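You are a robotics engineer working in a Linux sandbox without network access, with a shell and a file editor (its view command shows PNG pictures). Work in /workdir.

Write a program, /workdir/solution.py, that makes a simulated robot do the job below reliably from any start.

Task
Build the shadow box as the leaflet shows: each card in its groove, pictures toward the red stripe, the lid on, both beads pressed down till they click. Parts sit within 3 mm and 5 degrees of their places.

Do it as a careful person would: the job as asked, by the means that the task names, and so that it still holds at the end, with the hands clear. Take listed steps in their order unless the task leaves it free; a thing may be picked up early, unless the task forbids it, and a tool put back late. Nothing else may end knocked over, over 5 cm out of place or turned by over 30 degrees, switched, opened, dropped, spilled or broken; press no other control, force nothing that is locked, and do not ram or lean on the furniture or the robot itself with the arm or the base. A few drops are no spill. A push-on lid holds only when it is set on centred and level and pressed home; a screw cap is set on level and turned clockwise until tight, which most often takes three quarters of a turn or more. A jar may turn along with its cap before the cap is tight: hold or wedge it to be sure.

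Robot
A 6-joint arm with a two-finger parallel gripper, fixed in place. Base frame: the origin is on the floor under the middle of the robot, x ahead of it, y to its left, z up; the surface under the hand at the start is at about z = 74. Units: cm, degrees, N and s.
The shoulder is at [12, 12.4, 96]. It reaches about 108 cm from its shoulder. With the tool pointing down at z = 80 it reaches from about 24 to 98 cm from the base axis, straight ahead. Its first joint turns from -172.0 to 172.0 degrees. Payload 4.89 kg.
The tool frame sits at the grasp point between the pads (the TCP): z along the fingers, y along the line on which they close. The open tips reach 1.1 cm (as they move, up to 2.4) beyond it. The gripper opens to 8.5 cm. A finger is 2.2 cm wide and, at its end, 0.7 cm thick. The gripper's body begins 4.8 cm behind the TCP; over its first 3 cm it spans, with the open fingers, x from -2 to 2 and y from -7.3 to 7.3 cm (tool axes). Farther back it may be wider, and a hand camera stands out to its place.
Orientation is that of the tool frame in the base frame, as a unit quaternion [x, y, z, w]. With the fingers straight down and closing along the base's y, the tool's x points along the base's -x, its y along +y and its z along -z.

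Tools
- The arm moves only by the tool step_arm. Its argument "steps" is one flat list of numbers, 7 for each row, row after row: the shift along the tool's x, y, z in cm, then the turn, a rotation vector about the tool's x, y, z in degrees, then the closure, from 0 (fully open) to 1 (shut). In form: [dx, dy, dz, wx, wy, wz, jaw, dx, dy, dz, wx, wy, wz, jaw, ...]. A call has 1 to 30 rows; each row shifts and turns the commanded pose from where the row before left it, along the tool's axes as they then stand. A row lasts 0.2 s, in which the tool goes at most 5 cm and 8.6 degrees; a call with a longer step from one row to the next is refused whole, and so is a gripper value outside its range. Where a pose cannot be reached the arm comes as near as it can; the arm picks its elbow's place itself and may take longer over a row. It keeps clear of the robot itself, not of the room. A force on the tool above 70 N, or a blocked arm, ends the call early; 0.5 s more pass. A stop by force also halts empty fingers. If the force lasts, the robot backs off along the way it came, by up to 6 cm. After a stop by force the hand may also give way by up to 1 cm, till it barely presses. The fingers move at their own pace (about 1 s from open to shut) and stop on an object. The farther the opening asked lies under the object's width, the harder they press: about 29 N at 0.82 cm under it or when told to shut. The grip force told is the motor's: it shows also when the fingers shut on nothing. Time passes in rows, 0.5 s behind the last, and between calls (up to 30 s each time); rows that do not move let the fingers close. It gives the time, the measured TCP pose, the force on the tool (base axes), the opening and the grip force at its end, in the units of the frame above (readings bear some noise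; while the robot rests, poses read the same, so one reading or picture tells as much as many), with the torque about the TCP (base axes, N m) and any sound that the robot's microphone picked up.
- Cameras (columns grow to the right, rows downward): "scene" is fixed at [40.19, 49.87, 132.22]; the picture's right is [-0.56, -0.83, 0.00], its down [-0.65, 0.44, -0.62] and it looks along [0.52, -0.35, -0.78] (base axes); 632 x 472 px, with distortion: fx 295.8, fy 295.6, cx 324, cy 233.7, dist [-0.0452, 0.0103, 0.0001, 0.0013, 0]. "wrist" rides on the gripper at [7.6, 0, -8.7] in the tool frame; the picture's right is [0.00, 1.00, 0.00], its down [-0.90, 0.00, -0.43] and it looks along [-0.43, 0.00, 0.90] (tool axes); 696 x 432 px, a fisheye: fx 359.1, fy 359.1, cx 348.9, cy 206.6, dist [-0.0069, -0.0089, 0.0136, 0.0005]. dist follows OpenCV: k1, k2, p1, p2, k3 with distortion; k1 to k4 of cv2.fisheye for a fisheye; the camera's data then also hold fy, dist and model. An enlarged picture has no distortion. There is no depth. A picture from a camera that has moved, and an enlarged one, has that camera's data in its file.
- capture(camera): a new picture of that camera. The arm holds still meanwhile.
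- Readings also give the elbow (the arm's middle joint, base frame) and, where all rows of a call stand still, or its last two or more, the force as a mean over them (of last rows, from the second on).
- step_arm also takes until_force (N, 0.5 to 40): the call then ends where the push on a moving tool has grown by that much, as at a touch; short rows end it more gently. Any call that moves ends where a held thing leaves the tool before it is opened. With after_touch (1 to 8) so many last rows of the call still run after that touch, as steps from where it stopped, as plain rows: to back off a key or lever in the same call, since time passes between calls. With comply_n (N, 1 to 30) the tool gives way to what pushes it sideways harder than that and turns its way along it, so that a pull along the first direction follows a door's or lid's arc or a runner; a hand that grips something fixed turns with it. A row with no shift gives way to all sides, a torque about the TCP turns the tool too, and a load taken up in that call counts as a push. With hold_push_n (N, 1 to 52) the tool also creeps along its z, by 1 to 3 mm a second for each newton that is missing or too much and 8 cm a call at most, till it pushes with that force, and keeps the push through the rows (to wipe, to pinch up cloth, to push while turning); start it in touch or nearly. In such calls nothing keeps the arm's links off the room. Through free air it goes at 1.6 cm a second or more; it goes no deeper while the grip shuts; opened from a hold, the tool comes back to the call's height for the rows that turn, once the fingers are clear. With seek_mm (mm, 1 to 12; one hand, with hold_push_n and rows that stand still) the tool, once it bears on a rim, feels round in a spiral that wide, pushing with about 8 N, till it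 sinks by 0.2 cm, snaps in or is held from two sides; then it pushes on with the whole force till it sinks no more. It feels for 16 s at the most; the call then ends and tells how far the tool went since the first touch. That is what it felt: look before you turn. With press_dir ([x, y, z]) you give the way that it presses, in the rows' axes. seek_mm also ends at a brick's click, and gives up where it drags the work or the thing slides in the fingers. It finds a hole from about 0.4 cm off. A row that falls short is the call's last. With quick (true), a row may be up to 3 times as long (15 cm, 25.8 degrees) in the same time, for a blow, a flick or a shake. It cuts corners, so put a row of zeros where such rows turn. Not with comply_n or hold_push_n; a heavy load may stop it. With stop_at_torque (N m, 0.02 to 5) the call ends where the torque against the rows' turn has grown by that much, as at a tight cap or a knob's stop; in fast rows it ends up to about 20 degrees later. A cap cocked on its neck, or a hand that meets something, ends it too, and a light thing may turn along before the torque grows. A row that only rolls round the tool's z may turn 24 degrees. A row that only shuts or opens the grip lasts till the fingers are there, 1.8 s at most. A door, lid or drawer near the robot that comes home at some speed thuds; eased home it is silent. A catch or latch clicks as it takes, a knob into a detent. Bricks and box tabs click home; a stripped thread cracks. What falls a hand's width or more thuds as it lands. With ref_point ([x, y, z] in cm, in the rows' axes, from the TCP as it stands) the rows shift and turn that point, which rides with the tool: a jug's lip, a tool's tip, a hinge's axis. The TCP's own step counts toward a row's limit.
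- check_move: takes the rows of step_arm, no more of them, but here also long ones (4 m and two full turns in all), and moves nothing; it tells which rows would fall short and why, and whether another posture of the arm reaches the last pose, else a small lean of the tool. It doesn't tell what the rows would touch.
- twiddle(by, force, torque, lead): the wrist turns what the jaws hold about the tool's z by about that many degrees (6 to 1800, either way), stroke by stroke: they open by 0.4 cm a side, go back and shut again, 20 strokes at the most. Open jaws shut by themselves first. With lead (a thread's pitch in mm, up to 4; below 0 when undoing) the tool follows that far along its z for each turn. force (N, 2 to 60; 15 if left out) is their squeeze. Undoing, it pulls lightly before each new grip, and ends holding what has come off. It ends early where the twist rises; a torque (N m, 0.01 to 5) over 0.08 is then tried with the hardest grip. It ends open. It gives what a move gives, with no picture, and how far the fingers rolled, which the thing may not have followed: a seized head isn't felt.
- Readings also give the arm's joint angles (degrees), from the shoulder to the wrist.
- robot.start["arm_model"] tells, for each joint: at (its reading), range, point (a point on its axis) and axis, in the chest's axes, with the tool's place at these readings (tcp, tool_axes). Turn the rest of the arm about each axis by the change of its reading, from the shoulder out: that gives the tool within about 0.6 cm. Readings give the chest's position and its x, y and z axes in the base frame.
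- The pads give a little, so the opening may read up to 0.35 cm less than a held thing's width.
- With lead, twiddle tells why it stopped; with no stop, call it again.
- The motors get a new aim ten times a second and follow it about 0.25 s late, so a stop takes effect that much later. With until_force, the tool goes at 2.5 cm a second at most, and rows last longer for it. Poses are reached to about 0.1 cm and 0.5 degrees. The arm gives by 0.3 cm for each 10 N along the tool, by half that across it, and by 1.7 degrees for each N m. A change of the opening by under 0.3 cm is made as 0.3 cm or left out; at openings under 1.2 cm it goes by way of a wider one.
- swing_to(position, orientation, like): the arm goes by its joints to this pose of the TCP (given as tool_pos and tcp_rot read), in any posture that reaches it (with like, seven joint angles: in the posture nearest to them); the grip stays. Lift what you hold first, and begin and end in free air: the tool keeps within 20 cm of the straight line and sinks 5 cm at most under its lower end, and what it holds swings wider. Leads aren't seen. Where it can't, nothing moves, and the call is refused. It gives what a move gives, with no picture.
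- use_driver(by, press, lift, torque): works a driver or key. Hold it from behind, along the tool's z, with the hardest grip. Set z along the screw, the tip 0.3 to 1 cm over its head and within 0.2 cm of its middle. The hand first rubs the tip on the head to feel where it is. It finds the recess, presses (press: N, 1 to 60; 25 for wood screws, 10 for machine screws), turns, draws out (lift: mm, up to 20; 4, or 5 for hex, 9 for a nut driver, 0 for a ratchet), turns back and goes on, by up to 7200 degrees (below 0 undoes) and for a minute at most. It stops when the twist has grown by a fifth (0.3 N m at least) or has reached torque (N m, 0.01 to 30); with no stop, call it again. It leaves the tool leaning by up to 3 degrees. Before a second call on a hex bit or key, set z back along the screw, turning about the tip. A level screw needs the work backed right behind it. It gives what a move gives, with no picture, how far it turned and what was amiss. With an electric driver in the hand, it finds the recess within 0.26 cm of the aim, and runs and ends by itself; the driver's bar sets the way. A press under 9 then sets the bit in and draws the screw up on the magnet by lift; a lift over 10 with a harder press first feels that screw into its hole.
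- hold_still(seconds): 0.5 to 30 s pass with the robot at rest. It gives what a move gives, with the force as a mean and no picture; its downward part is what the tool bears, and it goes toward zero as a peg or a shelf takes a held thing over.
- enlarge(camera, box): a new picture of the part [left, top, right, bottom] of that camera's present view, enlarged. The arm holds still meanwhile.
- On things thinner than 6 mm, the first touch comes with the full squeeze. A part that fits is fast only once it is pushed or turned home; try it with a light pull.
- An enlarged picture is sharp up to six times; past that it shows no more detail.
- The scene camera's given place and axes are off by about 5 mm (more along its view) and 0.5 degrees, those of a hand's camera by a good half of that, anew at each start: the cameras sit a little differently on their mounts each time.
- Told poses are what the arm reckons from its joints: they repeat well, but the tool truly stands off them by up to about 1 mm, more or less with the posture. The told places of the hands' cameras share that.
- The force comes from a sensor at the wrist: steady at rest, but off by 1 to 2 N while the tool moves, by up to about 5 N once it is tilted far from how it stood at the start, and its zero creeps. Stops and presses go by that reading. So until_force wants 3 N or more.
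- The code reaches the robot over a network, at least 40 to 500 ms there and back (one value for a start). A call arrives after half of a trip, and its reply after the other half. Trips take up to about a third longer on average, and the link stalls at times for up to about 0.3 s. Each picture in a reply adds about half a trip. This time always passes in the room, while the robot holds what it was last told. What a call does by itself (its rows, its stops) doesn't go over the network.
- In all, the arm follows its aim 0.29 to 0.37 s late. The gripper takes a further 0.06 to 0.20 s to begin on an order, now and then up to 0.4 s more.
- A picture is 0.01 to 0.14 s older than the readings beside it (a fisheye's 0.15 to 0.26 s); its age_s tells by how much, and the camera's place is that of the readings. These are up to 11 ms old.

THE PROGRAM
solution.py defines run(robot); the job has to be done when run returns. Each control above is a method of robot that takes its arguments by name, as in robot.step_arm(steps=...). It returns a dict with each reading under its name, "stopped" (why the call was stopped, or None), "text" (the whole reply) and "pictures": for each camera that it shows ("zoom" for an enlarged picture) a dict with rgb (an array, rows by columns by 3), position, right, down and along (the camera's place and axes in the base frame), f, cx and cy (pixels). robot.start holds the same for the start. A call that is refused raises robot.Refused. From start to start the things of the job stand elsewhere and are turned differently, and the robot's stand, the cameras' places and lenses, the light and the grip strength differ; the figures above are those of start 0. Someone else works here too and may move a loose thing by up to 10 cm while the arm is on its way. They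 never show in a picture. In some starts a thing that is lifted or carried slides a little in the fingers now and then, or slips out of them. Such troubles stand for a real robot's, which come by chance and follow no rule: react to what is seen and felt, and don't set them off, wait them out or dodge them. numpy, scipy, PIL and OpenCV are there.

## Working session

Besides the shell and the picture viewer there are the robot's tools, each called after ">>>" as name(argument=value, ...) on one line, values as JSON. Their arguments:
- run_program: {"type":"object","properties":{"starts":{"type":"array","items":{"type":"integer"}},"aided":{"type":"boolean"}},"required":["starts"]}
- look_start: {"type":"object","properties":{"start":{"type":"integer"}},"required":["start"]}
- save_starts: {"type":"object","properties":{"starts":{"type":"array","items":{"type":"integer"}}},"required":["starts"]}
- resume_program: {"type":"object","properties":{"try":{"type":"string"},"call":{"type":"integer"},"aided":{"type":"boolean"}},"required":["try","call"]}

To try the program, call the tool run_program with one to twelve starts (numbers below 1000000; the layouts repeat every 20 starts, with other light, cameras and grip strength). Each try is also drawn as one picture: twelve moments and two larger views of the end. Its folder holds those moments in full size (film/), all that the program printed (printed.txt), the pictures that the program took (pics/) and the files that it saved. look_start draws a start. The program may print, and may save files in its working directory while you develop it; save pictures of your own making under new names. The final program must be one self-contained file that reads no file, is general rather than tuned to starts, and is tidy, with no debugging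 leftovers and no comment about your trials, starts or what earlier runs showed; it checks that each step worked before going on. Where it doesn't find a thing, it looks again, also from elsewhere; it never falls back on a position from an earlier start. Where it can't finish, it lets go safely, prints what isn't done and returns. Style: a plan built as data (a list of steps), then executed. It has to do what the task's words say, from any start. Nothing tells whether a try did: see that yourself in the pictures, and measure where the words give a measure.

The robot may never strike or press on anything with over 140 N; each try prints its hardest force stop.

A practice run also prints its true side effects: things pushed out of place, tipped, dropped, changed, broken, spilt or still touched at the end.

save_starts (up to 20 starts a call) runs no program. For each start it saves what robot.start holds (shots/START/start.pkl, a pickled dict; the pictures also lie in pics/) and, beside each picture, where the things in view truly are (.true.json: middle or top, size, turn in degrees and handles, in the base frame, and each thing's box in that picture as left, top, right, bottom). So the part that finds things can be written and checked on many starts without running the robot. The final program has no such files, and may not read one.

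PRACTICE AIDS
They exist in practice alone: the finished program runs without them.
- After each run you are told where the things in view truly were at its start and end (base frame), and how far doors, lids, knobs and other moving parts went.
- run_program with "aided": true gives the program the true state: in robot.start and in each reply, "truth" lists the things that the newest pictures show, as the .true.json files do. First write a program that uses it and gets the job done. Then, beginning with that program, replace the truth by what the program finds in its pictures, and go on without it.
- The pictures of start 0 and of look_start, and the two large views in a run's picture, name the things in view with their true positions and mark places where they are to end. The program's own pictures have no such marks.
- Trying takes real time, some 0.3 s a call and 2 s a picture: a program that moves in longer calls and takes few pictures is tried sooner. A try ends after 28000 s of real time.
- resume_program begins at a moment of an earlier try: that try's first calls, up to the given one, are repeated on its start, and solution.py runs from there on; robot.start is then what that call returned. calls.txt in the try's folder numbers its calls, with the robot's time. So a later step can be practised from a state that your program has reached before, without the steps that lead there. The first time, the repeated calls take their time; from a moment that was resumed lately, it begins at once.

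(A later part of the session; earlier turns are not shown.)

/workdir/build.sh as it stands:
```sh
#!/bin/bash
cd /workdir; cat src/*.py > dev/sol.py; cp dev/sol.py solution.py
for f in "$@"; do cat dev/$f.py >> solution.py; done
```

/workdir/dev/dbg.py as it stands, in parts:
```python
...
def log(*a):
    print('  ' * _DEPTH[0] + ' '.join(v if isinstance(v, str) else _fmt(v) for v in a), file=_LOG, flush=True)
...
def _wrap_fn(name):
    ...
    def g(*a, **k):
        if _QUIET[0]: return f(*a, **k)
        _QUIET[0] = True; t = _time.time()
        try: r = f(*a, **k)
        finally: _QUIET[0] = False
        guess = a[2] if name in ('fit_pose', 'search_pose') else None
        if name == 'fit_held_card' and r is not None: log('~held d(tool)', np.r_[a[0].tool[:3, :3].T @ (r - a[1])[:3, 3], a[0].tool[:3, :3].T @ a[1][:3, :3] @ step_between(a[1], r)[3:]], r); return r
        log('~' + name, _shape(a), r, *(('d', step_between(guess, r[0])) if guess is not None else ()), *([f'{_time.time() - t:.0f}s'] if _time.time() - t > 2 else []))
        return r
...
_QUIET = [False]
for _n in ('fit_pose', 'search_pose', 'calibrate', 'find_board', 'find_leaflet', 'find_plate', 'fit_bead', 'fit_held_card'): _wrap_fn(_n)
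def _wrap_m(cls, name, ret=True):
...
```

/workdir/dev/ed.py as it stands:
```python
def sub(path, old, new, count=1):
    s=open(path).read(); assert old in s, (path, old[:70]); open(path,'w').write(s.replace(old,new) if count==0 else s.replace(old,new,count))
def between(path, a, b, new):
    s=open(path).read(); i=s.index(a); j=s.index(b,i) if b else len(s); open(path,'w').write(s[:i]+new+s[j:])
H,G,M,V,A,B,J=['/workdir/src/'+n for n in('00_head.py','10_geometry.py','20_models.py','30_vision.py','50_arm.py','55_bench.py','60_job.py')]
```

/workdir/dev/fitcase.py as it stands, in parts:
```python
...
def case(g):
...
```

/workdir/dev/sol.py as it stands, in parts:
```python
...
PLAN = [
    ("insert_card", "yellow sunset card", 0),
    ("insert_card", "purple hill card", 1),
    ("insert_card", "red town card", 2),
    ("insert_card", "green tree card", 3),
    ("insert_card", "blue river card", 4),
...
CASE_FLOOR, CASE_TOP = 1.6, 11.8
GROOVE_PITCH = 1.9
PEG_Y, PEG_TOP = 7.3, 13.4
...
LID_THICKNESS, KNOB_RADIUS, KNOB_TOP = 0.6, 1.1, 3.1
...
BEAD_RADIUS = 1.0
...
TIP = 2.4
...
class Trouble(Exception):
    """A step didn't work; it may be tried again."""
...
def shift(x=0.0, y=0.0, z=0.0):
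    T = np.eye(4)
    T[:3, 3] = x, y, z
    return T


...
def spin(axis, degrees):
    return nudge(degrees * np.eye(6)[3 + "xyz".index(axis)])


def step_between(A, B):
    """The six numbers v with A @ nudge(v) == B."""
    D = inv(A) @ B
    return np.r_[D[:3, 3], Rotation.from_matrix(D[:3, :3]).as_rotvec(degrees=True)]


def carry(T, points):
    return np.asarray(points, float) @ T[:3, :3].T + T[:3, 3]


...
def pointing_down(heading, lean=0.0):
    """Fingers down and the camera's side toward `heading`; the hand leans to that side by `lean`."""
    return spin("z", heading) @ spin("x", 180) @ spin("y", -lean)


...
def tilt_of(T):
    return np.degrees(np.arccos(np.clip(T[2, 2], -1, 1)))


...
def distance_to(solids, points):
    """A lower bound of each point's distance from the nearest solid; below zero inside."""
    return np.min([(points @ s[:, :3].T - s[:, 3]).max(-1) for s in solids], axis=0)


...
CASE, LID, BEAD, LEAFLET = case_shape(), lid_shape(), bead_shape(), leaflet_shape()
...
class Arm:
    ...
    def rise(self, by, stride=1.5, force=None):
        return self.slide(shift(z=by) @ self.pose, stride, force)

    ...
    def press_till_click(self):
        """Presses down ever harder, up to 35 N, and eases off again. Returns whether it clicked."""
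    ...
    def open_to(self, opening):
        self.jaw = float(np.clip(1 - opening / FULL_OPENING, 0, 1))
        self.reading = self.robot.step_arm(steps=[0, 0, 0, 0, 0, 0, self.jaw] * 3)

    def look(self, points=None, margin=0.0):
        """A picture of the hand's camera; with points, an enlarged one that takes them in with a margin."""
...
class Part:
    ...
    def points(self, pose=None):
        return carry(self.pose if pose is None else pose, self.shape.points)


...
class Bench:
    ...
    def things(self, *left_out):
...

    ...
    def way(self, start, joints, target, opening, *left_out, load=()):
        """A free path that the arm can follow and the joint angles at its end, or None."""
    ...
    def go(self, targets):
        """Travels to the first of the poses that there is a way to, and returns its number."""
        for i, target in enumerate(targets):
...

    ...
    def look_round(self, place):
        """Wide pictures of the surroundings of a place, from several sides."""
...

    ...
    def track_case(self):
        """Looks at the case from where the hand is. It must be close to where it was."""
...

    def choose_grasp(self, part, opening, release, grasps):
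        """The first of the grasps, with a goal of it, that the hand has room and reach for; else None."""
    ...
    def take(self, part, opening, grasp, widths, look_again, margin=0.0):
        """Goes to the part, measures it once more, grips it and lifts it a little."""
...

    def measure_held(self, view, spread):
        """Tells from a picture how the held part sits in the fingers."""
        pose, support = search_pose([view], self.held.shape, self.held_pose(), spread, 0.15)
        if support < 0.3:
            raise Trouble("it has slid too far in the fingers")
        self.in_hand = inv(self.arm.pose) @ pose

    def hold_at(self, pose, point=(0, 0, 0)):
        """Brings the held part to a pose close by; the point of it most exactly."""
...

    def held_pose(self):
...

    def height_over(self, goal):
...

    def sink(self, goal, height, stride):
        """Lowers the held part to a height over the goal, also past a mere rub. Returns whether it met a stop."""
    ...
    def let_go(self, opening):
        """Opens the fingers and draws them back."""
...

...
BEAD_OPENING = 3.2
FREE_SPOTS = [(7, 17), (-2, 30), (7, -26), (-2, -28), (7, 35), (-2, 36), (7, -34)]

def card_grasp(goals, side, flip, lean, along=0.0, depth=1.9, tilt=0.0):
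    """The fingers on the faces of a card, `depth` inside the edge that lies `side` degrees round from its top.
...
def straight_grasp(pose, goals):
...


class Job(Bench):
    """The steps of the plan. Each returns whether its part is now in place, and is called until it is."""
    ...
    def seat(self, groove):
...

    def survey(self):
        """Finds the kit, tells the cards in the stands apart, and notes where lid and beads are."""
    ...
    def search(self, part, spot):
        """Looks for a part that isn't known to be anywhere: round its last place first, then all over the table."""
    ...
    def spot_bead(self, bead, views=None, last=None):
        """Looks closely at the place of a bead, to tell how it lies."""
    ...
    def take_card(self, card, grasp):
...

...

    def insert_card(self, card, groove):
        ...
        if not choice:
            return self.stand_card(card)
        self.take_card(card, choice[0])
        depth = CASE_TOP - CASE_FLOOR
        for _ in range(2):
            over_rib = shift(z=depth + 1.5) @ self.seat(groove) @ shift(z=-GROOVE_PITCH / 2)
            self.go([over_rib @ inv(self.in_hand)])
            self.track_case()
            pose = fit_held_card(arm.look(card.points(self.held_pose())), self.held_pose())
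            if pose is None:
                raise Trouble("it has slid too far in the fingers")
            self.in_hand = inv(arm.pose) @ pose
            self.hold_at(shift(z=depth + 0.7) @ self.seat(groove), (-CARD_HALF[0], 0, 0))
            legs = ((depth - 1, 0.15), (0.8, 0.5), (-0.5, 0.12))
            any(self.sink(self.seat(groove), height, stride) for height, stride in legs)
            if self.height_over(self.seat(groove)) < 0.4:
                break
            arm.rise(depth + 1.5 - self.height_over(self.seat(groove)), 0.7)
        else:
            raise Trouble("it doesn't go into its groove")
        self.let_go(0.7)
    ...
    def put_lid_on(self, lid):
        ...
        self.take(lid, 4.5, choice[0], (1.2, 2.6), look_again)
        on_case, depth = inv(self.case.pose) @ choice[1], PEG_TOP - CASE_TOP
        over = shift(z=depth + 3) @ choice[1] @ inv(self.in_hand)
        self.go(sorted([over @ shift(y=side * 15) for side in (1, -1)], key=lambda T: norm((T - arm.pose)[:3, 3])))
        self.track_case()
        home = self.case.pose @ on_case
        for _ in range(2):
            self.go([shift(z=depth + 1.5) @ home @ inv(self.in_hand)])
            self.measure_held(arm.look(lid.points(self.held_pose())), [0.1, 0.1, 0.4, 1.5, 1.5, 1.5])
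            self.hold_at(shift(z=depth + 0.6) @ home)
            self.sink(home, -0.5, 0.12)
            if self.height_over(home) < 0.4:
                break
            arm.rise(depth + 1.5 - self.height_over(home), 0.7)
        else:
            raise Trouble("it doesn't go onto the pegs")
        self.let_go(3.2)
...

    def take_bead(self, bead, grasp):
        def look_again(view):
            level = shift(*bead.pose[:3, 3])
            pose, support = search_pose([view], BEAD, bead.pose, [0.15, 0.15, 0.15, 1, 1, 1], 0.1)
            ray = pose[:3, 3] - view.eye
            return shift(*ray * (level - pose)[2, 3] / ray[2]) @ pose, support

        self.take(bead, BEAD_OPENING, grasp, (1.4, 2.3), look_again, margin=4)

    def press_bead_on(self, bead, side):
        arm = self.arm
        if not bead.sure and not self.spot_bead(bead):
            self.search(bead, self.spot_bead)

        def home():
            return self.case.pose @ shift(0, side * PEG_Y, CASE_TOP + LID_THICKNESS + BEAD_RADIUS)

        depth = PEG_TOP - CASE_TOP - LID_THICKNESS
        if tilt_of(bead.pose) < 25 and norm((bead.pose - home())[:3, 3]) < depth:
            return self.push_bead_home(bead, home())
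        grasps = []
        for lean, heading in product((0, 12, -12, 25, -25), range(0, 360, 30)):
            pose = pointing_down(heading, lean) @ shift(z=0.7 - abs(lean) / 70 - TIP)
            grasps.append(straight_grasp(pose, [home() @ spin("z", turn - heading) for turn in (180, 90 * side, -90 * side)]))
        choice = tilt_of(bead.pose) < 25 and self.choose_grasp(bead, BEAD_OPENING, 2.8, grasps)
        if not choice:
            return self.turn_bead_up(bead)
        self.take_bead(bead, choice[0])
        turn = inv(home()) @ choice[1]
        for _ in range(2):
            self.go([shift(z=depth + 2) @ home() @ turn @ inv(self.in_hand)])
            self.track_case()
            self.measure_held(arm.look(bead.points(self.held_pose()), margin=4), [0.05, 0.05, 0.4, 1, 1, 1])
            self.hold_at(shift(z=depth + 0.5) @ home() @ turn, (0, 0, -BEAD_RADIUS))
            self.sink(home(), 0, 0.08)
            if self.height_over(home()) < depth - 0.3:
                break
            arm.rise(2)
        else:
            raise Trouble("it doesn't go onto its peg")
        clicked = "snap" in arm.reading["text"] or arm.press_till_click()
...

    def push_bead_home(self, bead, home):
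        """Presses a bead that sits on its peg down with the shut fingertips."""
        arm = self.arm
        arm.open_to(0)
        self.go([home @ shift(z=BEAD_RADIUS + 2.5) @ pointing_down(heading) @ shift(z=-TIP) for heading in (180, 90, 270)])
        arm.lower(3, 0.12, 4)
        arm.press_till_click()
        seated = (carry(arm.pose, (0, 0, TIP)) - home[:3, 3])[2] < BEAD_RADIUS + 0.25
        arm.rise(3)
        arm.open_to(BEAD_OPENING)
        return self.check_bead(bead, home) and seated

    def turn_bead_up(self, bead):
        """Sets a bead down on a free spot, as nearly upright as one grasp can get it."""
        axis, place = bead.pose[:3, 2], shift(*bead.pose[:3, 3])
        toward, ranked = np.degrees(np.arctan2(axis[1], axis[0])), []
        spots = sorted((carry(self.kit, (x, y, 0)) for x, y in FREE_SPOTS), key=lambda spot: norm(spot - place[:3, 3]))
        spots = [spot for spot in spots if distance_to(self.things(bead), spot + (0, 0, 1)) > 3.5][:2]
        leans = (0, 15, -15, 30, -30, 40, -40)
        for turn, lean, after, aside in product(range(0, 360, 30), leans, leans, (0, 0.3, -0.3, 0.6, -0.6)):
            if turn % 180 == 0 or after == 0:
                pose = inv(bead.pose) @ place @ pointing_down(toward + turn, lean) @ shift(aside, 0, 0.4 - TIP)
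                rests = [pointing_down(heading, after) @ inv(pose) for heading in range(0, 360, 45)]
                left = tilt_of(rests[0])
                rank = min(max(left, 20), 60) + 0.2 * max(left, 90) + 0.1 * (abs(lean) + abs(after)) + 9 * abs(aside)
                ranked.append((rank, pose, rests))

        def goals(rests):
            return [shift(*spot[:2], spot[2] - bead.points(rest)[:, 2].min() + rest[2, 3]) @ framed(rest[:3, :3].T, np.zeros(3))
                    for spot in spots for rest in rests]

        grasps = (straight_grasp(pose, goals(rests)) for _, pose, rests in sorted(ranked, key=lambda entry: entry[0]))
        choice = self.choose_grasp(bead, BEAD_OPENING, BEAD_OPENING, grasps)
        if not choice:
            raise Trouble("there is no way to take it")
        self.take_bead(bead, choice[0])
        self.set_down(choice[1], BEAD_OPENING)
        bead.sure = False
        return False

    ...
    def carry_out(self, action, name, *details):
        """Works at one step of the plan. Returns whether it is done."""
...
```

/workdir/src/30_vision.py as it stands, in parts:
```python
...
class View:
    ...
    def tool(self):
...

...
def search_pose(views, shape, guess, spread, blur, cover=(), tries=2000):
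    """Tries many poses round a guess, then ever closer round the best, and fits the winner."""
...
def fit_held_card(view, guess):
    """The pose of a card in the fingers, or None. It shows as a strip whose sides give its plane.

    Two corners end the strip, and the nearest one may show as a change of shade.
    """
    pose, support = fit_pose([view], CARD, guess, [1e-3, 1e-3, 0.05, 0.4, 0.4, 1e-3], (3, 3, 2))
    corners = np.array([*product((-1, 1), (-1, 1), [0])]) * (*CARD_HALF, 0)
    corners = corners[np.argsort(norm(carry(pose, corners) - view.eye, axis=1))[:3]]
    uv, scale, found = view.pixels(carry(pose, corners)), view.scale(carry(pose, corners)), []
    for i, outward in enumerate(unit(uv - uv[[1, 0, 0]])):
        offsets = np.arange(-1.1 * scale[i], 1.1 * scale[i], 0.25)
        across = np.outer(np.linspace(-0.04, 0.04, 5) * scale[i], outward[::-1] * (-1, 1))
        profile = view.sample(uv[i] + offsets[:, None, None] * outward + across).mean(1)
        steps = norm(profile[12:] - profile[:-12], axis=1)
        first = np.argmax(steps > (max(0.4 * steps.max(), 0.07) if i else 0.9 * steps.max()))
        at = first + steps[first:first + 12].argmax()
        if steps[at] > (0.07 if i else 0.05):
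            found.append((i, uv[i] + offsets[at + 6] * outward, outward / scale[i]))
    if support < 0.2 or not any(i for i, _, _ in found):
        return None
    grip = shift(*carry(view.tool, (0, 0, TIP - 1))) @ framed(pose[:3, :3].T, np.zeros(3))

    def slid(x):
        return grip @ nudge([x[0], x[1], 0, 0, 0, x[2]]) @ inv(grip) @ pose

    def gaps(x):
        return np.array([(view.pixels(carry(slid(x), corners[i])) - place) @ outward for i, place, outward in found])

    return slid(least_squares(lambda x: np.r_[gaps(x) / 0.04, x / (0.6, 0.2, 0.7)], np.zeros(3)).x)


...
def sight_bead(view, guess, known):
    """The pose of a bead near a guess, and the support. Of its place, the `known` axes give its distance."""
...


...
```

```bash
cd /workdir && PYTHONPATH=dev python - <<'E'
from ed import *
between(J,"    def take_bead(self, bead, grasp):","    def push_bead_home",'''    def take_bead(self, bead, grasp):
        self.take(bead, BEAD_OPENING, grasp, (1.4, 2.6), lambda view: sight_bead(view, bead.pose, [2]), margin=4)

    def press_bead_on(self, bead, side):
        arm = self.arm
        if not bead.sure and not self.spot_bead(bead):
            self.search(bead, self.spot_bead)

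        def home():
            return self.case.pose @ shift(0, side * PEG_Y, CASE_TOP + LID_THICKNESS + BEAD_RADIUS)

        depth = PEG_TOP - CASE_TOP - LID_THICKNESS
        if tilt_of(bead.pose) < 25 and norm((bead.pose - home())[:3, 3]) < 0.7:
            return self.push_bead_home(bead, home())
        grasps = []
        for lean, heading in product((0, 12, -12, 25, -25), range(0, 360, 30)):
            pose = pointing_down(heading, lean) @ shift(z=0.7 - abs(lean) / 70 - TIP)
            grasps.append(straight_grasp(pose, [home() @ spin("z", turn - heading) for turn in (180, 90 * side, -90 * side)]))
        choice = tilt_of(bead.pose) < 25 and self.choose_grasp(bead, BEAD_OPENING, 2.8, grasps)
        if not choice:
            return self.turn_bead_up(bead)
        self.take_bead(bead, choice[0])
        turn = inv(home()) @ choice[1]
        for miss in FEELING_ROUND:
            self.go([shift(z=depth + 2) @ home() @ turn @ inv(self.in_hand)])
            self.track_case()
            self.note_held(*sight_bead(arm.look(bead.points(self.held_pose()), margin=4), self.held_pose(), [0, 1]))
            self.hold_at(shift(z=depth + 0.5) @ home() @ shift(*miss) @ turn, (0, 0, -BEAD_RADIUS))
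            self.sink(home(), 0, 0.08)
            if self.height_over(home()) < depth - 0.35:
                break
        else:
            raise Trouble("it doesn't go onto its peg")
        clicked = "snap" in arm.reading["text"] or arm.press_till_click()
        self.let_go(2.8)
        return self.check_bead(bead, home()) and clicked

    def check_bead(self, bead, home):
        bead.pose, support = sight_bead(self.arm.look(bead.points(home), margin=4), home, [0, 1])
        bead.sure = support > 0.3 and norm((bead.pose - home)[:3, 3]) < 0.7
        return bead.sure

''')
between(J,"    def turn_bead_up(self, bead):","        def goals(rests):",'''    def turn_bead_up(self, bead):
        """Sets a bead down on a free spot: upright if one grasp can do that, else on its side."""
        axis, place = bead.pose[:3, 2], shift(*bead.pose[:3, 3])
        toward, ranked = np.degrees(np.arctan2(axis[1], axis[0])), []
        spots = sorted(carry(self.kit, FREE_SPOTS), key=lambda spot: abs(norm(spot[:2]) - 60))
        spots = [spot for spot in spots if distance_to(self.things(bead), spot + (0, 0, 1)) > 4][:2]
        leans = (0, 15, -15, 30, -30, 40, -40)
        for turn, lean, after, aside in product(range(0, 360, 30), leans, leans, (0, 0.3, -0.3, 0.6, -0.6)):
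            if turn % 180 == 0 or after == 0:
                pose = inv(bead.pose) @ place @ pointing_down(toward + turn, lean) @ shift(aside, 0, 0.4 - TIP)
                rests = [pointing_down(heading, after) @ inv(pose) for heading in range(0, 360, 45)]
                left = tilt_of(rests[0])
                rank = max(left, 20) if left < 32 else 50 + abs(left - 90) + (turn % 90 > 0) * 10
                ranked.append((rank + 0.1 * (abs(lean) + abs(after)) + 9 * abs(aside), pose, rests))

''')
sub(J,"FREE_SPOTS = [(7, 17), (-2, 30), (7, -26), (-2, -28), (7, 35), (-2, 36), (7, -34)]",
"""FREE_SPOTS = [(3, 34, 0), (-3, 32, 0), (-1, -31, 0), (7, -31, 0), (3, -36, 0)]
FEELING_ROUND = [(0, 0), (0.13, 0), (-0.13, 0), (0, 0.13), (0, -0.13), (0.2, 0.15), (-0.2, -0.15)]""")
sub(J,"self.measure_held(arm.look(lid.points(self.held_pose())), [0.1, 0.1, 0.4, 1.5, 1.5, 1.5])",
"""view = arm.look(lid.points(self.held_pose()))
            self.note_held(*search_pose([view], LID, self.held_pose(), [0.1, 0.1, 0.4, 1.5, 1.5, 1.5], 0.15))""")
between(B,"    def measure_held(self, view, spread):","        if support < 0.3:\n            raise Trouble(\"it has slid",'''    def note_held(self, pose, support):
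        """Notes how the held part was seen to sit in the fingers."""
''')
sub(V,"""    if support < 0.2 or not any(i for i, _, _ in found):
        return None
""","""    if support < 0.2 or not any(i for i, _, _ in found):
        return guess, 0.0
""")
sub(V,"x / (0.6, 0.2, 0.7)], np.zeros(3)).x)","x / (0.6, 0.2, 0.7)], np.zeros(3)).x), 1.0")
sub(V,'"""The pose of a card in the fingers, or None. It shows','"""The pose of a card in the fingers, and the support. It shows')
between(J,"            pose = fit_held_card(arm.look","            self.hold_at(shift(z=depth + 0.7)",'''            self.note_held(*fit_held_card(arm.look(card.points(self.held_pose())), self.held_pose()))
''')
sub('dev/dbg.py',"if name == 'fit_held_card' and r is not None: log('~held d(tool)', np.r_[a[0].tool[:3, :3].T @ (r - a[1])[:3, 3], a[0].tool[:3, :3].T @ a[1][:3, :3] @ step_between(a[1], r)[3:]], r); return r",
"if name in ('fit_held_card', 'sight_bead'): log('~' + name, 'd(tool)', np.r_[a[0].tool[:3, :3].T @ (r[0] - a[1])[:3, 3], a[0].tool[:3, :3].T @ a[1][:3, :3] @ step_between(a[1], r[0])[3:]], r); return r")
sub('dev/dbg.py',"'fit_bead', 'fit_held_card')","'fit_bead', 'fit_held_card', 'sight_bead')")
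E
cat > dev/dropstat.py <<'E'

# ======== forced drops, to learn where cards come to lie
def run(robot):
    import json
    job = Job(robot); arm = job.arm
    job.survey()
    rng = np.random.default_rng(int(abs(robot.start['pictures']['scene']['position'][0]) * 1e5) % 100000)
    k = int(rng.integers(0, 6))
    for step in PLAN[:k]: job.carry_out(*step)
    card = job.parts[PLAN[k][1]]
    grasps = [card_grasp([job.seat(k)], 0, flip, lean) for lean in (14, 22, 30) for flip in (0, 180)]
    choice = job.choose_grasp(card, 1.6, 0.7, grasps)
    job.take_card(card, choice[0])
    target = shift(z=11.7) @ job.seat(k) @ shift(z=-GROOVE_PITCH / 2) @ inv(job.in_hand)
    path = job.way(arm.pose, arm.joints, target, arm.opening, load=card.points(job.in_hand)[::4])[0]
    n = int(rng.integers(1, len(path) + 1))
    rows = [[*step_between(A, B), 1.0 if i < n - 2 else 0.85] for i, (A, B) in enumerate(zip([arm.pose] + path, path[:n + 3]))]
    for i in range(0, len(rows), 30): arm.reading = robot.step_arm(steps=np.ravel(rows[i:i + 30]).tolist())
    print('DROP', card.name, n, len(path), np.round((inv(job.kit) @ job.held_pose())[:3, 3], 1))
    arm.open_to(1.3)
    card.pose, job.held = job.held_pose(), None
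    arm.rise(5)
    job.look_round(card.pose[:3, 3])
    t = _TRUTH[card.name]; print('  at', np.round(carry(inv(job.kit), t['centre']), 1), t['yaw'], t['tilt'])
E
./build.sh dropstat dbg; python -c "import solution"; rm -f log.txt
```

```text
(no output)
```

>>> run_program(starts=[0,2,3,5,6,7,8,9,10,11,12,14], aided=true)

```text
start 0: the program ran to its end; ended at 199 s after 106 calls; force stops 0; side effects: card hill is still touched; picture: runs/016_start0/film.png
truly, at the start (base frame, cm): yellow sunset card middle [66.5, 57.0, 80.1], turned -90.0 degrees; purple hill card middle [66.5, 10.0, 80.1], turned -90.0 degrees; red town card middle [57.5, 49.0, 80.1], turned -90.0 degrees; green tree card middle [57.5, 10.0, 80.1], turned -90.0 degrees; blue river card middle [48.5, 46.0, 80.1], turned -90.0 degrees; cream arch card middle [48.5, 10.0, 80.1], turned -90.0 degrees; slotted lid middle [65.2, -10.3, 76.6], turned -160.0 degrees; red end bead middle [63.9, 37.5, 76.1], turned 68.0 degrees; red end bead middle [60.4, 44.4, 76.1], turned -79.0 degrees
truly, at the end (base frame, cm): yellow sunset card middle [59.8, 27.9, 81.7], turned -90.0 degrees; purple hill card middle [57.7, 26.2, 92.4], turned -90.0 degrees; red town card middle [57.5, 49.0, 80.1], turned -90.0 degrees; green tree card middle [57.5, 10.0, 80.1], turned -90.0 degrees; blue river card middle [48.5, 46.0, 80.1], turned -90.0 degrees; cream arch card middle [48.5, 10.0, 80.1], turned -90.0 degrees; slotted lid middle [65.2, -10.3, 76.6], turned -160.0 degrees; red end bead middle [63.9, 37.5, 76.1], turned 68.0 degrees; red end bead middle [60.4, 44.4, 76.1], turned -79.0 degrees; grooved case middle [55.0, 28.0, 81.8], turned -90.0 degrees; shadow box project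 board middle [58.0, 28.0, 75.7], turned -90.0 degrees; shadow box leaflet middle [87.2, 22.3, 87.3], turned -90.0 degrees
purple hill card: it doesn't go into its groove
purple hill card: the hand can't get there
purple hill card: the hand can't get there
purple hill card: the hand can't get there
purple hill card: the hand can't get there
purple hill card: the hand can't get there
purple hill card: the hand can't get there
purple hill card: the hand can't get there
EXC

start 2: the program ran to its end; ended at 201 s after 96 calls; force stops 0; side effects: none; picture: runs/016_start2/film.png
truly, at the start (base frame, cm): yellow sunset card middle [71.5, 57.0, 80.1], turned -90.0 degrees; purple hill card middle [71.5, 10.0, 80.1], turned -90.0 degrees; red town card middle [62.5, 49.0, 80.1], turned -90.0 degrees; green tree card middle [62.5, 10.0, 80.1], turned -90.0 degrees; blue river card middle [53.5, 46.0, 80.1], turned -90.0 degrees; cream arch card middle [53.5, 10.0, 80.1], turned -90.0 degrees; slotted lid middle [71.1, -8.5, 76.6], turned 157.0 degrees; red end bead middle [44.0, 38.1, 74.9], turned 87.0 degrees; red end bead middle [70.7, 44.4, 76.1], turned 163.0 degrees
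truly, at the end (base frame, cm): yellow sunset card middle [64.8, 27.9, 81.7], turned -90.0 degrees; purple hill card middle [67.1, 10.2, 79.5], turned -90.0 degrees; red town card middle [62.5, 49.0, 80.1], turned -90.0 degrees; green tree card middle [62.4, 10.0, 80.1], turned -90.0 degrees; blue river card middle [53.5, 46.0, 80.1], turned -90.0 degrees; cream arch card middle [53.5, 10.0, 80.1], turned -90.0 degrees; slotted lid middle [71.1, -8.5, 76.6], turned 157.0 degrees; red end bead middle [44.0, 38.1, 74.9], turned 87.0 degrees; red end bead middle [70.7, 44.4, 76.1], turned 163.0 degrees; grooved case middle [60.0, 28.0, 81.8], turned -90.0 degrees; shadow box project board middle [63.0, 28.0, 75.7], turned -90.0 degrees; shadow box leaflet middle [90.6, 35.9, 87.3], turned -86.0 degrees
DROP purple hill card 7 12 [ 6.  -5.2 18. ]
  at [  7.1 -18.    4.5] -90.0 66

start 3: the program ran to its end; ended at 199 s after 94 calls; force stops 0; side effects: none; picture: runs/016_start3/film.png
truly, at the start (base frame, cm): yellow sunset card middle [66.5, 57.0, 80.1], turned -90.0 degrees; purple hill card middle [66.5, 10.0, 80.1], turned -90.0 degrees; red town card middle [57.5, 49.0, 80.1], turned -90.0 degrees; green tree card middle [57.5, 10.0, 80.1], turned -90.0 degrees; blue river card middle [48.5, 46.0, 80.1], turned -90.0 degrees; cream arch card middle [48.5, 10.0, 80.1], turned -90.0 degrees; slotted lid middle [59.0, -16.1, 76.5], turned -107.0 degrees; red end bead middle [66.3, 33.2, 76.1], turned 81.0 degrees; grooved case middle [55.0, 28.0, 81.8], turned -90.0 degrees; shadow box project board middle [58.0, 28.0, 75.7], turned -90.0 degrees
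truly, at the end (base frame, cm): yellow sunset card middle [59.8, 28.1, 81.7], turned -90.0 degrees; purple hill card middle [66.5, 9.8, 80.1], turned -90.0 degrees; red town card middle [57.5, 49.0, 80.1], turned -90.0 degrees; green tree card middle [57.5, 10.0, 80.1], turned -90.0 degrees; blue river card middle [48.5, 46.0, 80.1], turned -90.0 degrees; cream arch card middle [48.5, 10.0, 80.1], turned -90.0 degrees; slotted lid middle [59.0, -16.1, 76.5], turned -107.0 degrees; red end bead middle [69.3, 54.1, 76.1], turned -90.0 degrees; red end bead middle [66.3, 33.2, 76.1], turned 81.0 degrees; shadow box leaflet middle [84.3, 24.8, 87.3], turned -96.0 degrees; grooved case middle [55.0, 28.0, 81.8], turned -90.0 degrees; shadow box project board middle [58.0, 28.0, 75.7], turned -90.0 degrees
DROP purple hill card 4 13 [ 10.5 -15.5  17.7]
  at [ 11.7 -18.3   5.1] -90.0 0

start 5: the program ran to its end; ended at 457 s after 233 calls; force stops 0; side effects: none; picture: runs/016_start5/film.png
truly, at the start (base frame, cm): yellow sunset card middle [66.5, 67.0, 80.1], turned -90.0 degrees; purple hill card middle [66.5, 20.0, 80.1], turned -90.0 degrees; red town card middle [57.5, 59.0, 80.1], turned -90.0 degrees; green tree card middle [57.5, 20.0, 80.1], turned -90.0 degrees; blue river card middle [48.5, 56.0, 80.1], turned -90.0 degrees; cream arch card middle [48.5, 20.0, 80.1], turned -90.0 degrees; slotted lid middle [65.7, -4.1, 76.6], turned 111.0 degrees; red end bead middle [61.3, 58.1, 76.1], turned 160.0 degrees; red end bead middle [39.1, 67.8, 74.9], turned 83.0 degrees; grooved case middle [55.0, 38.0, 81.8], turned -90.0 degrees; shadow box project board middle [58.0, 38.0, 75.7], turned -90.0 degrees
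truly, at the end (base frame, cm): yellow sunset card middle [59.8, 38.1, 81.7], turned -90.0 degrees; purple hill card middle [57.8, 38.0, 81.7], turned -90.0 degrees; red town card middle [55.9, 38.0, 81.7], turned -90.0 degrees; green tree card middle [54.1, 38.0, 81.7], turned -90.0 degrees; blue river card middle [48.5, 56.1, 80.1], turned -90.0 degrees; cream arch card middle [48.5, 20.0, 80.1], turned -90.0 degrees; slotted lid middle [65.7, -4.2, 76.6], turned 110.0 degrees; red end bead middle [61.3, 58.1, 76.1], turned 160.0 degrees; red end bead middle [39.1, 67.8, 74.9], turned 83.0 degrees; grooved case middle [55.0, 38.0, 81.8], turned -90.0 degrees; shadow box project board middle [58.0, 38.0, 75.7], turned -90.0 degrees; shadow box leaflet middle [85.4, 45.1, 87.3], turned -93.0 degrees
red town card: it doesn't go into its groove
DROP blue river card 9 17 [-3.9  7.7 21.5]
  at [-6.5 18.1  5. ] -90.0 0

start 6: the program ran to its end; ended at 984 s after 529 calls; force stops 0; side effects: none; picture: runs/016_start6/film.png
truly, at the start (base frame, cm): yellow sunset card middle [66.5, 52.0, 80.1], turned -90.0 degrees; purple hill card middle [66.5, 5.0, 80.1], turned -90.0 degrees; red town card middle [57.5, 44.0, 80.1], turned -90.0 degrees; green tree card middle [57.5, 5.0, 80.1], turned -90.0 degrees; blue river card middle [48.5, 41.0, 80.1], turned -90.0 degrees; cream arch card middle [48.5, 5.0, 80.1], turned -90.0 degrees; slotted lid middle [57.1, -11.1, 76.6], turned -17.0 degrees; red end bead middle [63.2, 37.3, 76.1], turned -140.0 degrees; red end bead middle [52.4, 47.4, 76.1], turned 151.0 degrees; grooved case middle [55.0, 23.0, 81.8], turned -90.0 degrees; shadow box project board middle [58.0, 23.0, 75.7], turned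 -90.0 degrees; shadow box leaflet middle [85.1, 28.7, 87.3], turned -87.0 degrees
truly, at the end (base frame, cm): yellow sunset card middle [59.8, 22.9, 81.7], turned -90.0 degrees; purple hill card middle [57.8, 23.0, 81.7], turned -90.0 degrees; red town card middle [55.9, 22.9, 81.7], turned -90.0 degrees; green tree card middle [54.1, 23.1, 81.7], turned -90.0 degrees; blue river card middle [46.9, 37.5, 75.2], turned -83.0 degrees; cream arch card middle [48.5, 5.0, 80.1], turned -90.0 degrees; slotted lid middle [57.1, -11.1, 76.6], turned -17.0 degrees; red end bead middle [63.2, 37.3, 76.1], turned -140.0 degrees; red end bead middle [52.4, 47.4, 76.1], turned 151.0 degrees; grooved case middle [55.0, 23.0, 81.8], turned -90.0 degrees; shadow box project board middle [58.0, 23.0, 75.7], turned -90.0 degrees; shadow box leaflet middle [85.1, 28.7, 87.3], turned -87.0 degrees
yellow sunset card: it doesn't go into its groove
yellow sunset card: it doesn't go into its groove
yellow sunset card: it doesn't go into its groove
yellow sunset card: it slipped out of the fingers
yellow sunset card: it doesn't go into its groove
yellow sunset card: it slipped out of the fingers
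yellow sunset card: it doesn't go into its groove
green tree card: it slipped out of the fingers
green tree card: no way to take it
green tree card: no way to take it
DROP blue river card 11 17 [-2.6  2.5 21.7]
  at [-8.  14.4  0.2] -83.0 90

start 7: the program ran to its end; ended at 172 s after 69 calls; force stops 0; side effects: none; picture: runs/016_start7/film.png
truly, at the start (base frame, cm): yellow sunset card middle [66.5, 57.0, 80.1], turned -90.0 degrees; purple hill card middle [66.5, 10.0, 80.1], turned -90.0 degrees; red town card middle [57.5, 49.0, 80.1], turned -90.0 degrees; green tree card middle [57.5, 10.0, 80.1], turned -90.0 degrees; blue river card middle [48.5, 46.0, 80.1], turned -90.0 degrees; cream arch card middle [48.5, 10.0, 80.1], turned -90.0 degrees; slotted lid middle [60.5, -14.2, 76.6], turned -56.0 degrees; red end bead middle [54.3, 56.3, 76.1], turned 60.0 degrees; grooved case middle [55.0, 28.0, 81.8], turned -90.0 degrees; shadow box project board middle [58.0, 28.0, 75.7], turned -90.0 degrees
truly, at the end (base frame, cm): yellow sunset card middle [66.5, 56.9, 80.1], turned -90.0 degrees; purple hill card middle [66.5, 10.0, 80.1], turned -90.0 degrees; red town card middle [57.5, 49.0, 80.1], turned -90.0 degrees; green tree card middle [57.5, 10.0, 80.1], turned -90.0 degrees; blue river card middle [48.5, 46.0, 80.1], turned -90.0 degrees; cream arch card middle [48.5, 10.0, 80.1], turned -90.0 degrees; slotted lid middle [60.5, -14.2, 76.6], turned -56.0 degrees; red end bead middle [54.3, 56.3, 76.1], turned 60.0 degrees; red end bead middle [70.0, 61.9, 76.1], turned 59.0 degrees
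DROP yellow sunset card 4 16 [11.2 26.  17.6]
  at [11.6 28.9  5. ] -90.0 0

start 8: the program ran to its end; ended at 547 s after 276 calls; force stops 0; side effects: none; picture: runs/016_start8/film.png
truly, at the start (base frame, cm): yellow sunset card middle [76.5, 27.0, 80.1], turned -90.0 degrees; purple hill card middle [76.5, -20.0, 80.1], turned -90.0 degrees; red town card middle [67.5, 19.0, 80.1], turned -90.0 degrees; green tree card middle [67.5, -20.0, 80.1], turned -90.0 degrees; blue river card middle [58.5, 16.0, 80.1], turned -90.0 degrees; cream arch card middle [58.5, -20.0, 80.1], turned -90.0 degrees; slotted lid middle [71.6, -42.9, 76.6], turned 124.0 degrees; red end bead middle [49.0, 2.4, 75.0], turned -94.0 degrees; red end bead middle [73.5, 10.7, 76.1], turned -53.0 degrees; grooved case middle [65.0, -2.0, 81.8], turned -90.0 degrees
truly, at the end (base frame, cm): yellow sunset card middle [69.8, -2.0, 81.7], turned -90.0 degrees; purple hill card middle [67.8, -2.0, 81.7], turned -90.0 degrees; red town card middle [66.0, -2.0, 81.7], turned -90.0 degrees; green tree card middle [63.7, -19.7, 80.2], turned -15.0 degrees; blue river card middle [58.5, 16.0, 80.1], turned -90.0 degrees; cream arch card middle [58.4, -20.0, 80.1], turned -90.0 degrees; slotted lid middle [71.6, -42.9, 76.6], turned 124.0 degrees; red end bead middle [49.0, 2.4, 75.0], turned -94.0 degrees; red end bead middle [73.5, 10.7, 76.1], turned -53.0 degrees; grooved case middle [65.0, -2.0, 81.8], turned -90.0 degrees; shadow box project board middle [68.0, -2.0, 75.7], turned -90.0 degrees; shadow box leaflet middle [94.2, -3.4, 87.3], turned -96.0 degrees
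yellow sunset card: it doesn't go into its groove
yellow sunset card: it doesn't go into its groove
DROP green tree card 12 17 [-0.  -0.1 21.6]
  at [ -1.3 -17.8   5.2] -15.0 89

start 9: the program ran to its end; ended at 198 s after 96 calls; force stops 0; side effects: none; picture: runs/016_start9/film.png
truly, at the start (base frame, cm): yellow sunset card middle [87.3, -20.9, 80.1], turned -135.0 degrees; purple hill card middle [54.1, -54.1, 80.1], turned -135.0 degrees; red town card middle [75.3, -20.2, 80.1], turned -135.0 degrees; green tree card middle [47.7, -47.7, 80.1], turned -135.0 degrees; blue river card middle [66.8, -15.9, 80.1], turned -135.0 degrees; cream arch card middle [41.4, -41.4, 80.1], turned -135.0 degrees; slotted lid middle [38.0, -61.0, 76.6], turned -45.0 degrees; red end bead middle [83.7, -14.7, 76.1], turned 123.0 degrees; red end bead middle [59.9, -18.9, 76.1], turned -19.0 degrees; grooved case middle [58.7, -33.2, 81.8], turned -135.0 degrees; shadow box project board middle [60.8, -35.4, 75.7], turned -135.0 degrees
truly, at the end (base frame, cm): yellow sunset card middle [62.1, -36.6, 81.7], turned -135.0 degrees; purple hill card middle [57.5, -53.4, 76.9], turned -113.0 degrees; red town card middle [75.3, -20.2, 80.1], turned -135.0 degrees; green tree card middle [47.7, -47.7, 80.1], turned -135.0 degrees; blue river card middle [66.8, -15.9, 80.1], turned -135.0 degrees; cream arch card middle [41.4, -41.4, 80.1], turned -135.0 degrees; slotted lid middle [38.0, -61.0, 76.6], turned -45.0 degrees; red end bead middle [83.7, -14.7, 76.1], turned 123.0 degrees; red end bead middle [59.9, -18.9, 76.1], turned -19.0 degrees; grooved case middle [58.7, -33.2, 81.8], turned -135.0 degrees; shadow box project board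 middle [60.8, -35.4, 75.7], turned -135.0 degrees; shadow box leaflet middle [72.5, -62.7, 87.3], turned -140.0 degrees
DROP purple hill card 9 13 [ 5.  -2.7 18.2]
  at [ 13.5 -15.4   1.8] -113.0 99

start 10: the program ran to its end; ended at 262 s after 122 calls; force stops 0; side effects: none; picture: runs/016_start10/film.png
truly, at the start (base frame, cm): yellow sunset card middle [66.5, 62.0, 80.1], turned -90.0 degrees; purple hill card middle [66.5, 15.0, 80.1], turned -90.0 degrees; red town card middle [57.5, 54.0, 80.1], turned -90.0 degrees; green tree card middle [57.5, 15.0, 80.1], turned -90.0 degrees; blue river card middle [48.5, 51.0, 80.1], turned -90.0 degrees; cream arch card middle [48.5, 15.0, 80.1], turned -90.0 degrees; slotted lid middle [63.1, -7.3, 76.6], turned -97.0 degrees; red end bead middle [53.0, 44.3, 76.1], turned -63.0 degrees; grooved case middle [55.0, 33.0, 81.8], turned -90.0 degrees; shadow box project board middle [58.0, 33.0, 75.7], turned -90.0 degrees
truly, at the end (base frame, cm): yellow sunset card middle [59.8, 33.0, 81.7], turned -90.0 degrees; purple hill card middle [57.9, 33.1, 81.7], turned -90.0 degrees; red town card middle [57.5, 53.6, 80.1], turned -90.0 degrees; green tree card middle [57.5, 15.0, 80.1], turned -90.0 degrees; blue river card middle [48.5, 51.0, 80.1], turned -90.0 degrees; cream arch card middle [48.5, 15.0, 80.1], turned -90.0 degrees; slotted lid middle [63.1, -7.3, 76.6], turned -97.0 degrees; red end bead middle [69.2, 59.7, 76.1], turned -103.0 degrees; red end bead middle [53.0, 44.3, 76.1], turned -63.0 degrees; grooved case middle [55.1, 33.0, 81.8], turned -90.0 degrees; shadow box project board middle [58.0, 33.0, 75.7], turned -90.0 degrees; shadow box leaflet middle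 [86.9, 42.9, 87.3], turned -89.0 degrees
DROP red town card 6 13 [ 2.1 10.4 18. ]
  at [ 2.4 20.8  5.1] -90.0 0

start 11: the program ran to its end; ended at 327 s after 175 calls; force stops 0; side effects: none; picture: runs/016_start11/film.png
truly, at the start (base frame, cm): yellow sunset card middle [66.5, 62.0, 80.1], turned -90.0 degrees; purple hill card middle [66.5, 15.0, 80.1], turned -90.0 degrees; red town card middle [57.5, 54.0, 80.1], turned -90.0 degrees; green tree card middle [57.5, 15.0, 80.1], turned -90.0 degrees; blue river card middle [48.5, 51.0, 80.1], turned -90.0 degrees; cream arch card middle [48.5, 15.0, 80.1], turned -90.0 degrees; slotted lid middle [59.4, -10.1, 76.5], turned 0.0 degrees; red end bead middle [62.7, 65.5, 76.1], turned -55.0 degrees; red end bead middle [46.2, 60.2, 76.1], turned -125.0 degrees; grooved case middle [55.0, 33.0, 81.8], turned -90.0 degrees; shadow box project board middle [58.0, 33.0, 75.7], turned -90.0 degrees; shadow box leaflet middle [85.2, 27.1, 87.3], turned -94.0 degrees
truly, at the end (base frame, cm): yellow sunset card middle [59.8, 33.2, 81.7], turned -89.0 degrees; purple hill card middle [57.8, 33.1, 81.7], turned -89.0 degrees; red town card middle [56.1, 33.0, 81.7], turned -90.0 degrees; green tree card middle [53.1, 14.9, 79.5], turned -90.0 degrees; blue river card middle [48.5, 51.0, 80.1], turned -90.0 degrees; cream arch card middle [48.4, 15.0, 80.1], turned -90.0 degrees; slotted lid middle [59.4, -10.1, 76.5], turned 0.0 degrees; red end bead middle [62.7, 65.5, 76.1], turned -55.0 degrees; red end bead middle [46.2, 60.2, 76.1], turned -125.0 degrees; grooved case middle [55.1, 33.1, 81.8], turned -89.0 degrees; shadow box project board middle [58.0, 33.0, 75.7], turned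 -90.0 degrees; shadow box leaflet middle [85.2, 27.1, 87.3], turned -94.0 degrees
DROP green tree card 9 17 [ 1.1 -7.8 21.6]
  at [ -1.7 -18.1   4.4] -90.0 66

start 12: the program ran to its end; ended at 1142 s after 556 calls; force stops 0; side effects: none; picture: runs/016_start12/film.png
truly, at the start (base frame, cm): yellow sunset card middle [76.5, 27.0, 80.1], turned -90.0 degrees; purple hill card middle [76.5, -20.0, 80.1], turned -90.0 degrees; red town card middle [67.5, 19.0, 80.1], turned -90.0 degrees; green tree card middle [67.5, -20.0, 80.1], turned -90.0 degrees; blue river card middle [58.5, 16.0, 80.1], turned -90.0 degrees; cream arch card middle [58.5, -20.0, 80.1], turned -90.0 degrees; slotted lid middle [75.2, -43.1, 76.6], turned 135.0 degrees; red end bead middle [64.5, 30.0, 76.1], turned 45.0 degrees; red end bead middle [71.0, 10.4, 76.1], turned -65.0 degrees
truly, at the end (base frame, cm): yellow sunset card middle [70.2, -2.6, 81.7], turned -93.0 degrees; purple hill card middle [68.2, -2.5, 81.7], turned -93.0 degrees; red town card middle [66.4, -2.4, 81.7], turned -93.0 degrees; green tree card middle [63.1, -20.1, 79.5], turned -90.0 degrees; blue river card middle [58.5, 16.0, 80.1], turned -90.0 degrees; cream arch card middle [58.4, -20.0, 80.1], turned -90.0 degrees; slotted lid middle [75.2, -43.1, 76.6], turned 135.0 degrees; red end bead middle [64.5, 30.0, 76.1], turned 45.0 degrees; red end bead middle [71.0, 10.4, 76.1], turned -65.0 degrees; grooved case middle [65.5, -2.3, 81.8], turned -93.0 degrees; shadow box leaflet middle [92.5, -6.8, 87.3], turned -91.0 degrees; shadow box project board middle [68.0, -2.0, 75.7], turned -90.0 degrees
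yellow sunset card: it doesn't go into its groove
yellow sunset card: it doesn't go into its groove
yellow sunset card: it doesn't go into its groove
yellow sunset card: it slipped out of the fingers
yellow sunset card: it doesn't go into its groove
yellow sunset card: it doesn't go into its groove
purple hill card: it doesn't go into its groove
DROP green tree card 8 15 [ 1.2 -6.3 21.6]
  at [ -1.8 -18.1   4.4] -90.0 66

start 14: the program ran to its end; ended at 196 s after 97 calls; force stops 0; side effects: none; picture: runs/016_start14/film.png
truly, at the start (base frame, cm): yellow sunset card middle [66.5, 57.0, 80.1], turned -90.0 degrees; purple hill card middle [66.5, 10.0, 80.1], turned -90.0 degrees; red town card middle [57.5, 49.0, 80.1], turned -90.0 degrees; green tree card middle [57.5, 10.0, 80.1], turned -90.0 degrees; blue river card middle [48.5, 46.0, 80.1], turned -90.0 degrees; cream arch card middle [48.5, 10.0, 80.1], turned -90.0 degrees; slotted lid middle [57.5, -8.4, 76.6], turned 29.0 degrees; red end bead middle [53.3, 49.0, 76.1], turned -88.0 degrees; red end bead middle [64.3, 39.2, 76.1], turned -8.0 degrees
truly, at the end (base frame, cm): yellow sunset card middle [59.7, 28.1, 81.7], turned -90.0 degrees; purple hill card middle [66.5, 10.4, 80.1], turned -90.0 degrees; red town card middle [57.5, 49.0, 80.1], turned -90.0 degrees; green tree card middle [57.5, 10.0, 80.1], turned -90.0 degrees; blue river card middle [48.5, 46.0, 80.1], turned -90.0 degrees; cream arch card middle [48.5, 10.0, 80.1], turned -90.0 degrees; slotted lid middle [57.5, -8.4, 76.6], turned 29.0 degrees; red end bead middle [53.3, 49.0, 76.1], turned -88.0 degrees; red end bead middle [64.3, 39.2, 76.1], turned -8.0 degrees; grooved case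 middle [55.0, 28.0, 81.8], turned -90.0 degrees; shadow box leaflet middle [87.2, 24.5, 87.3], turned -90.0 degrees; shadow box project board middle [58.0, 28.0, 75.7], turned -90.0 degrees
DROP purple hill card 5 13 [  9.5 -12.9  17.8]
  at [ 11.6 -17.7   5.1] -90.0 0
```

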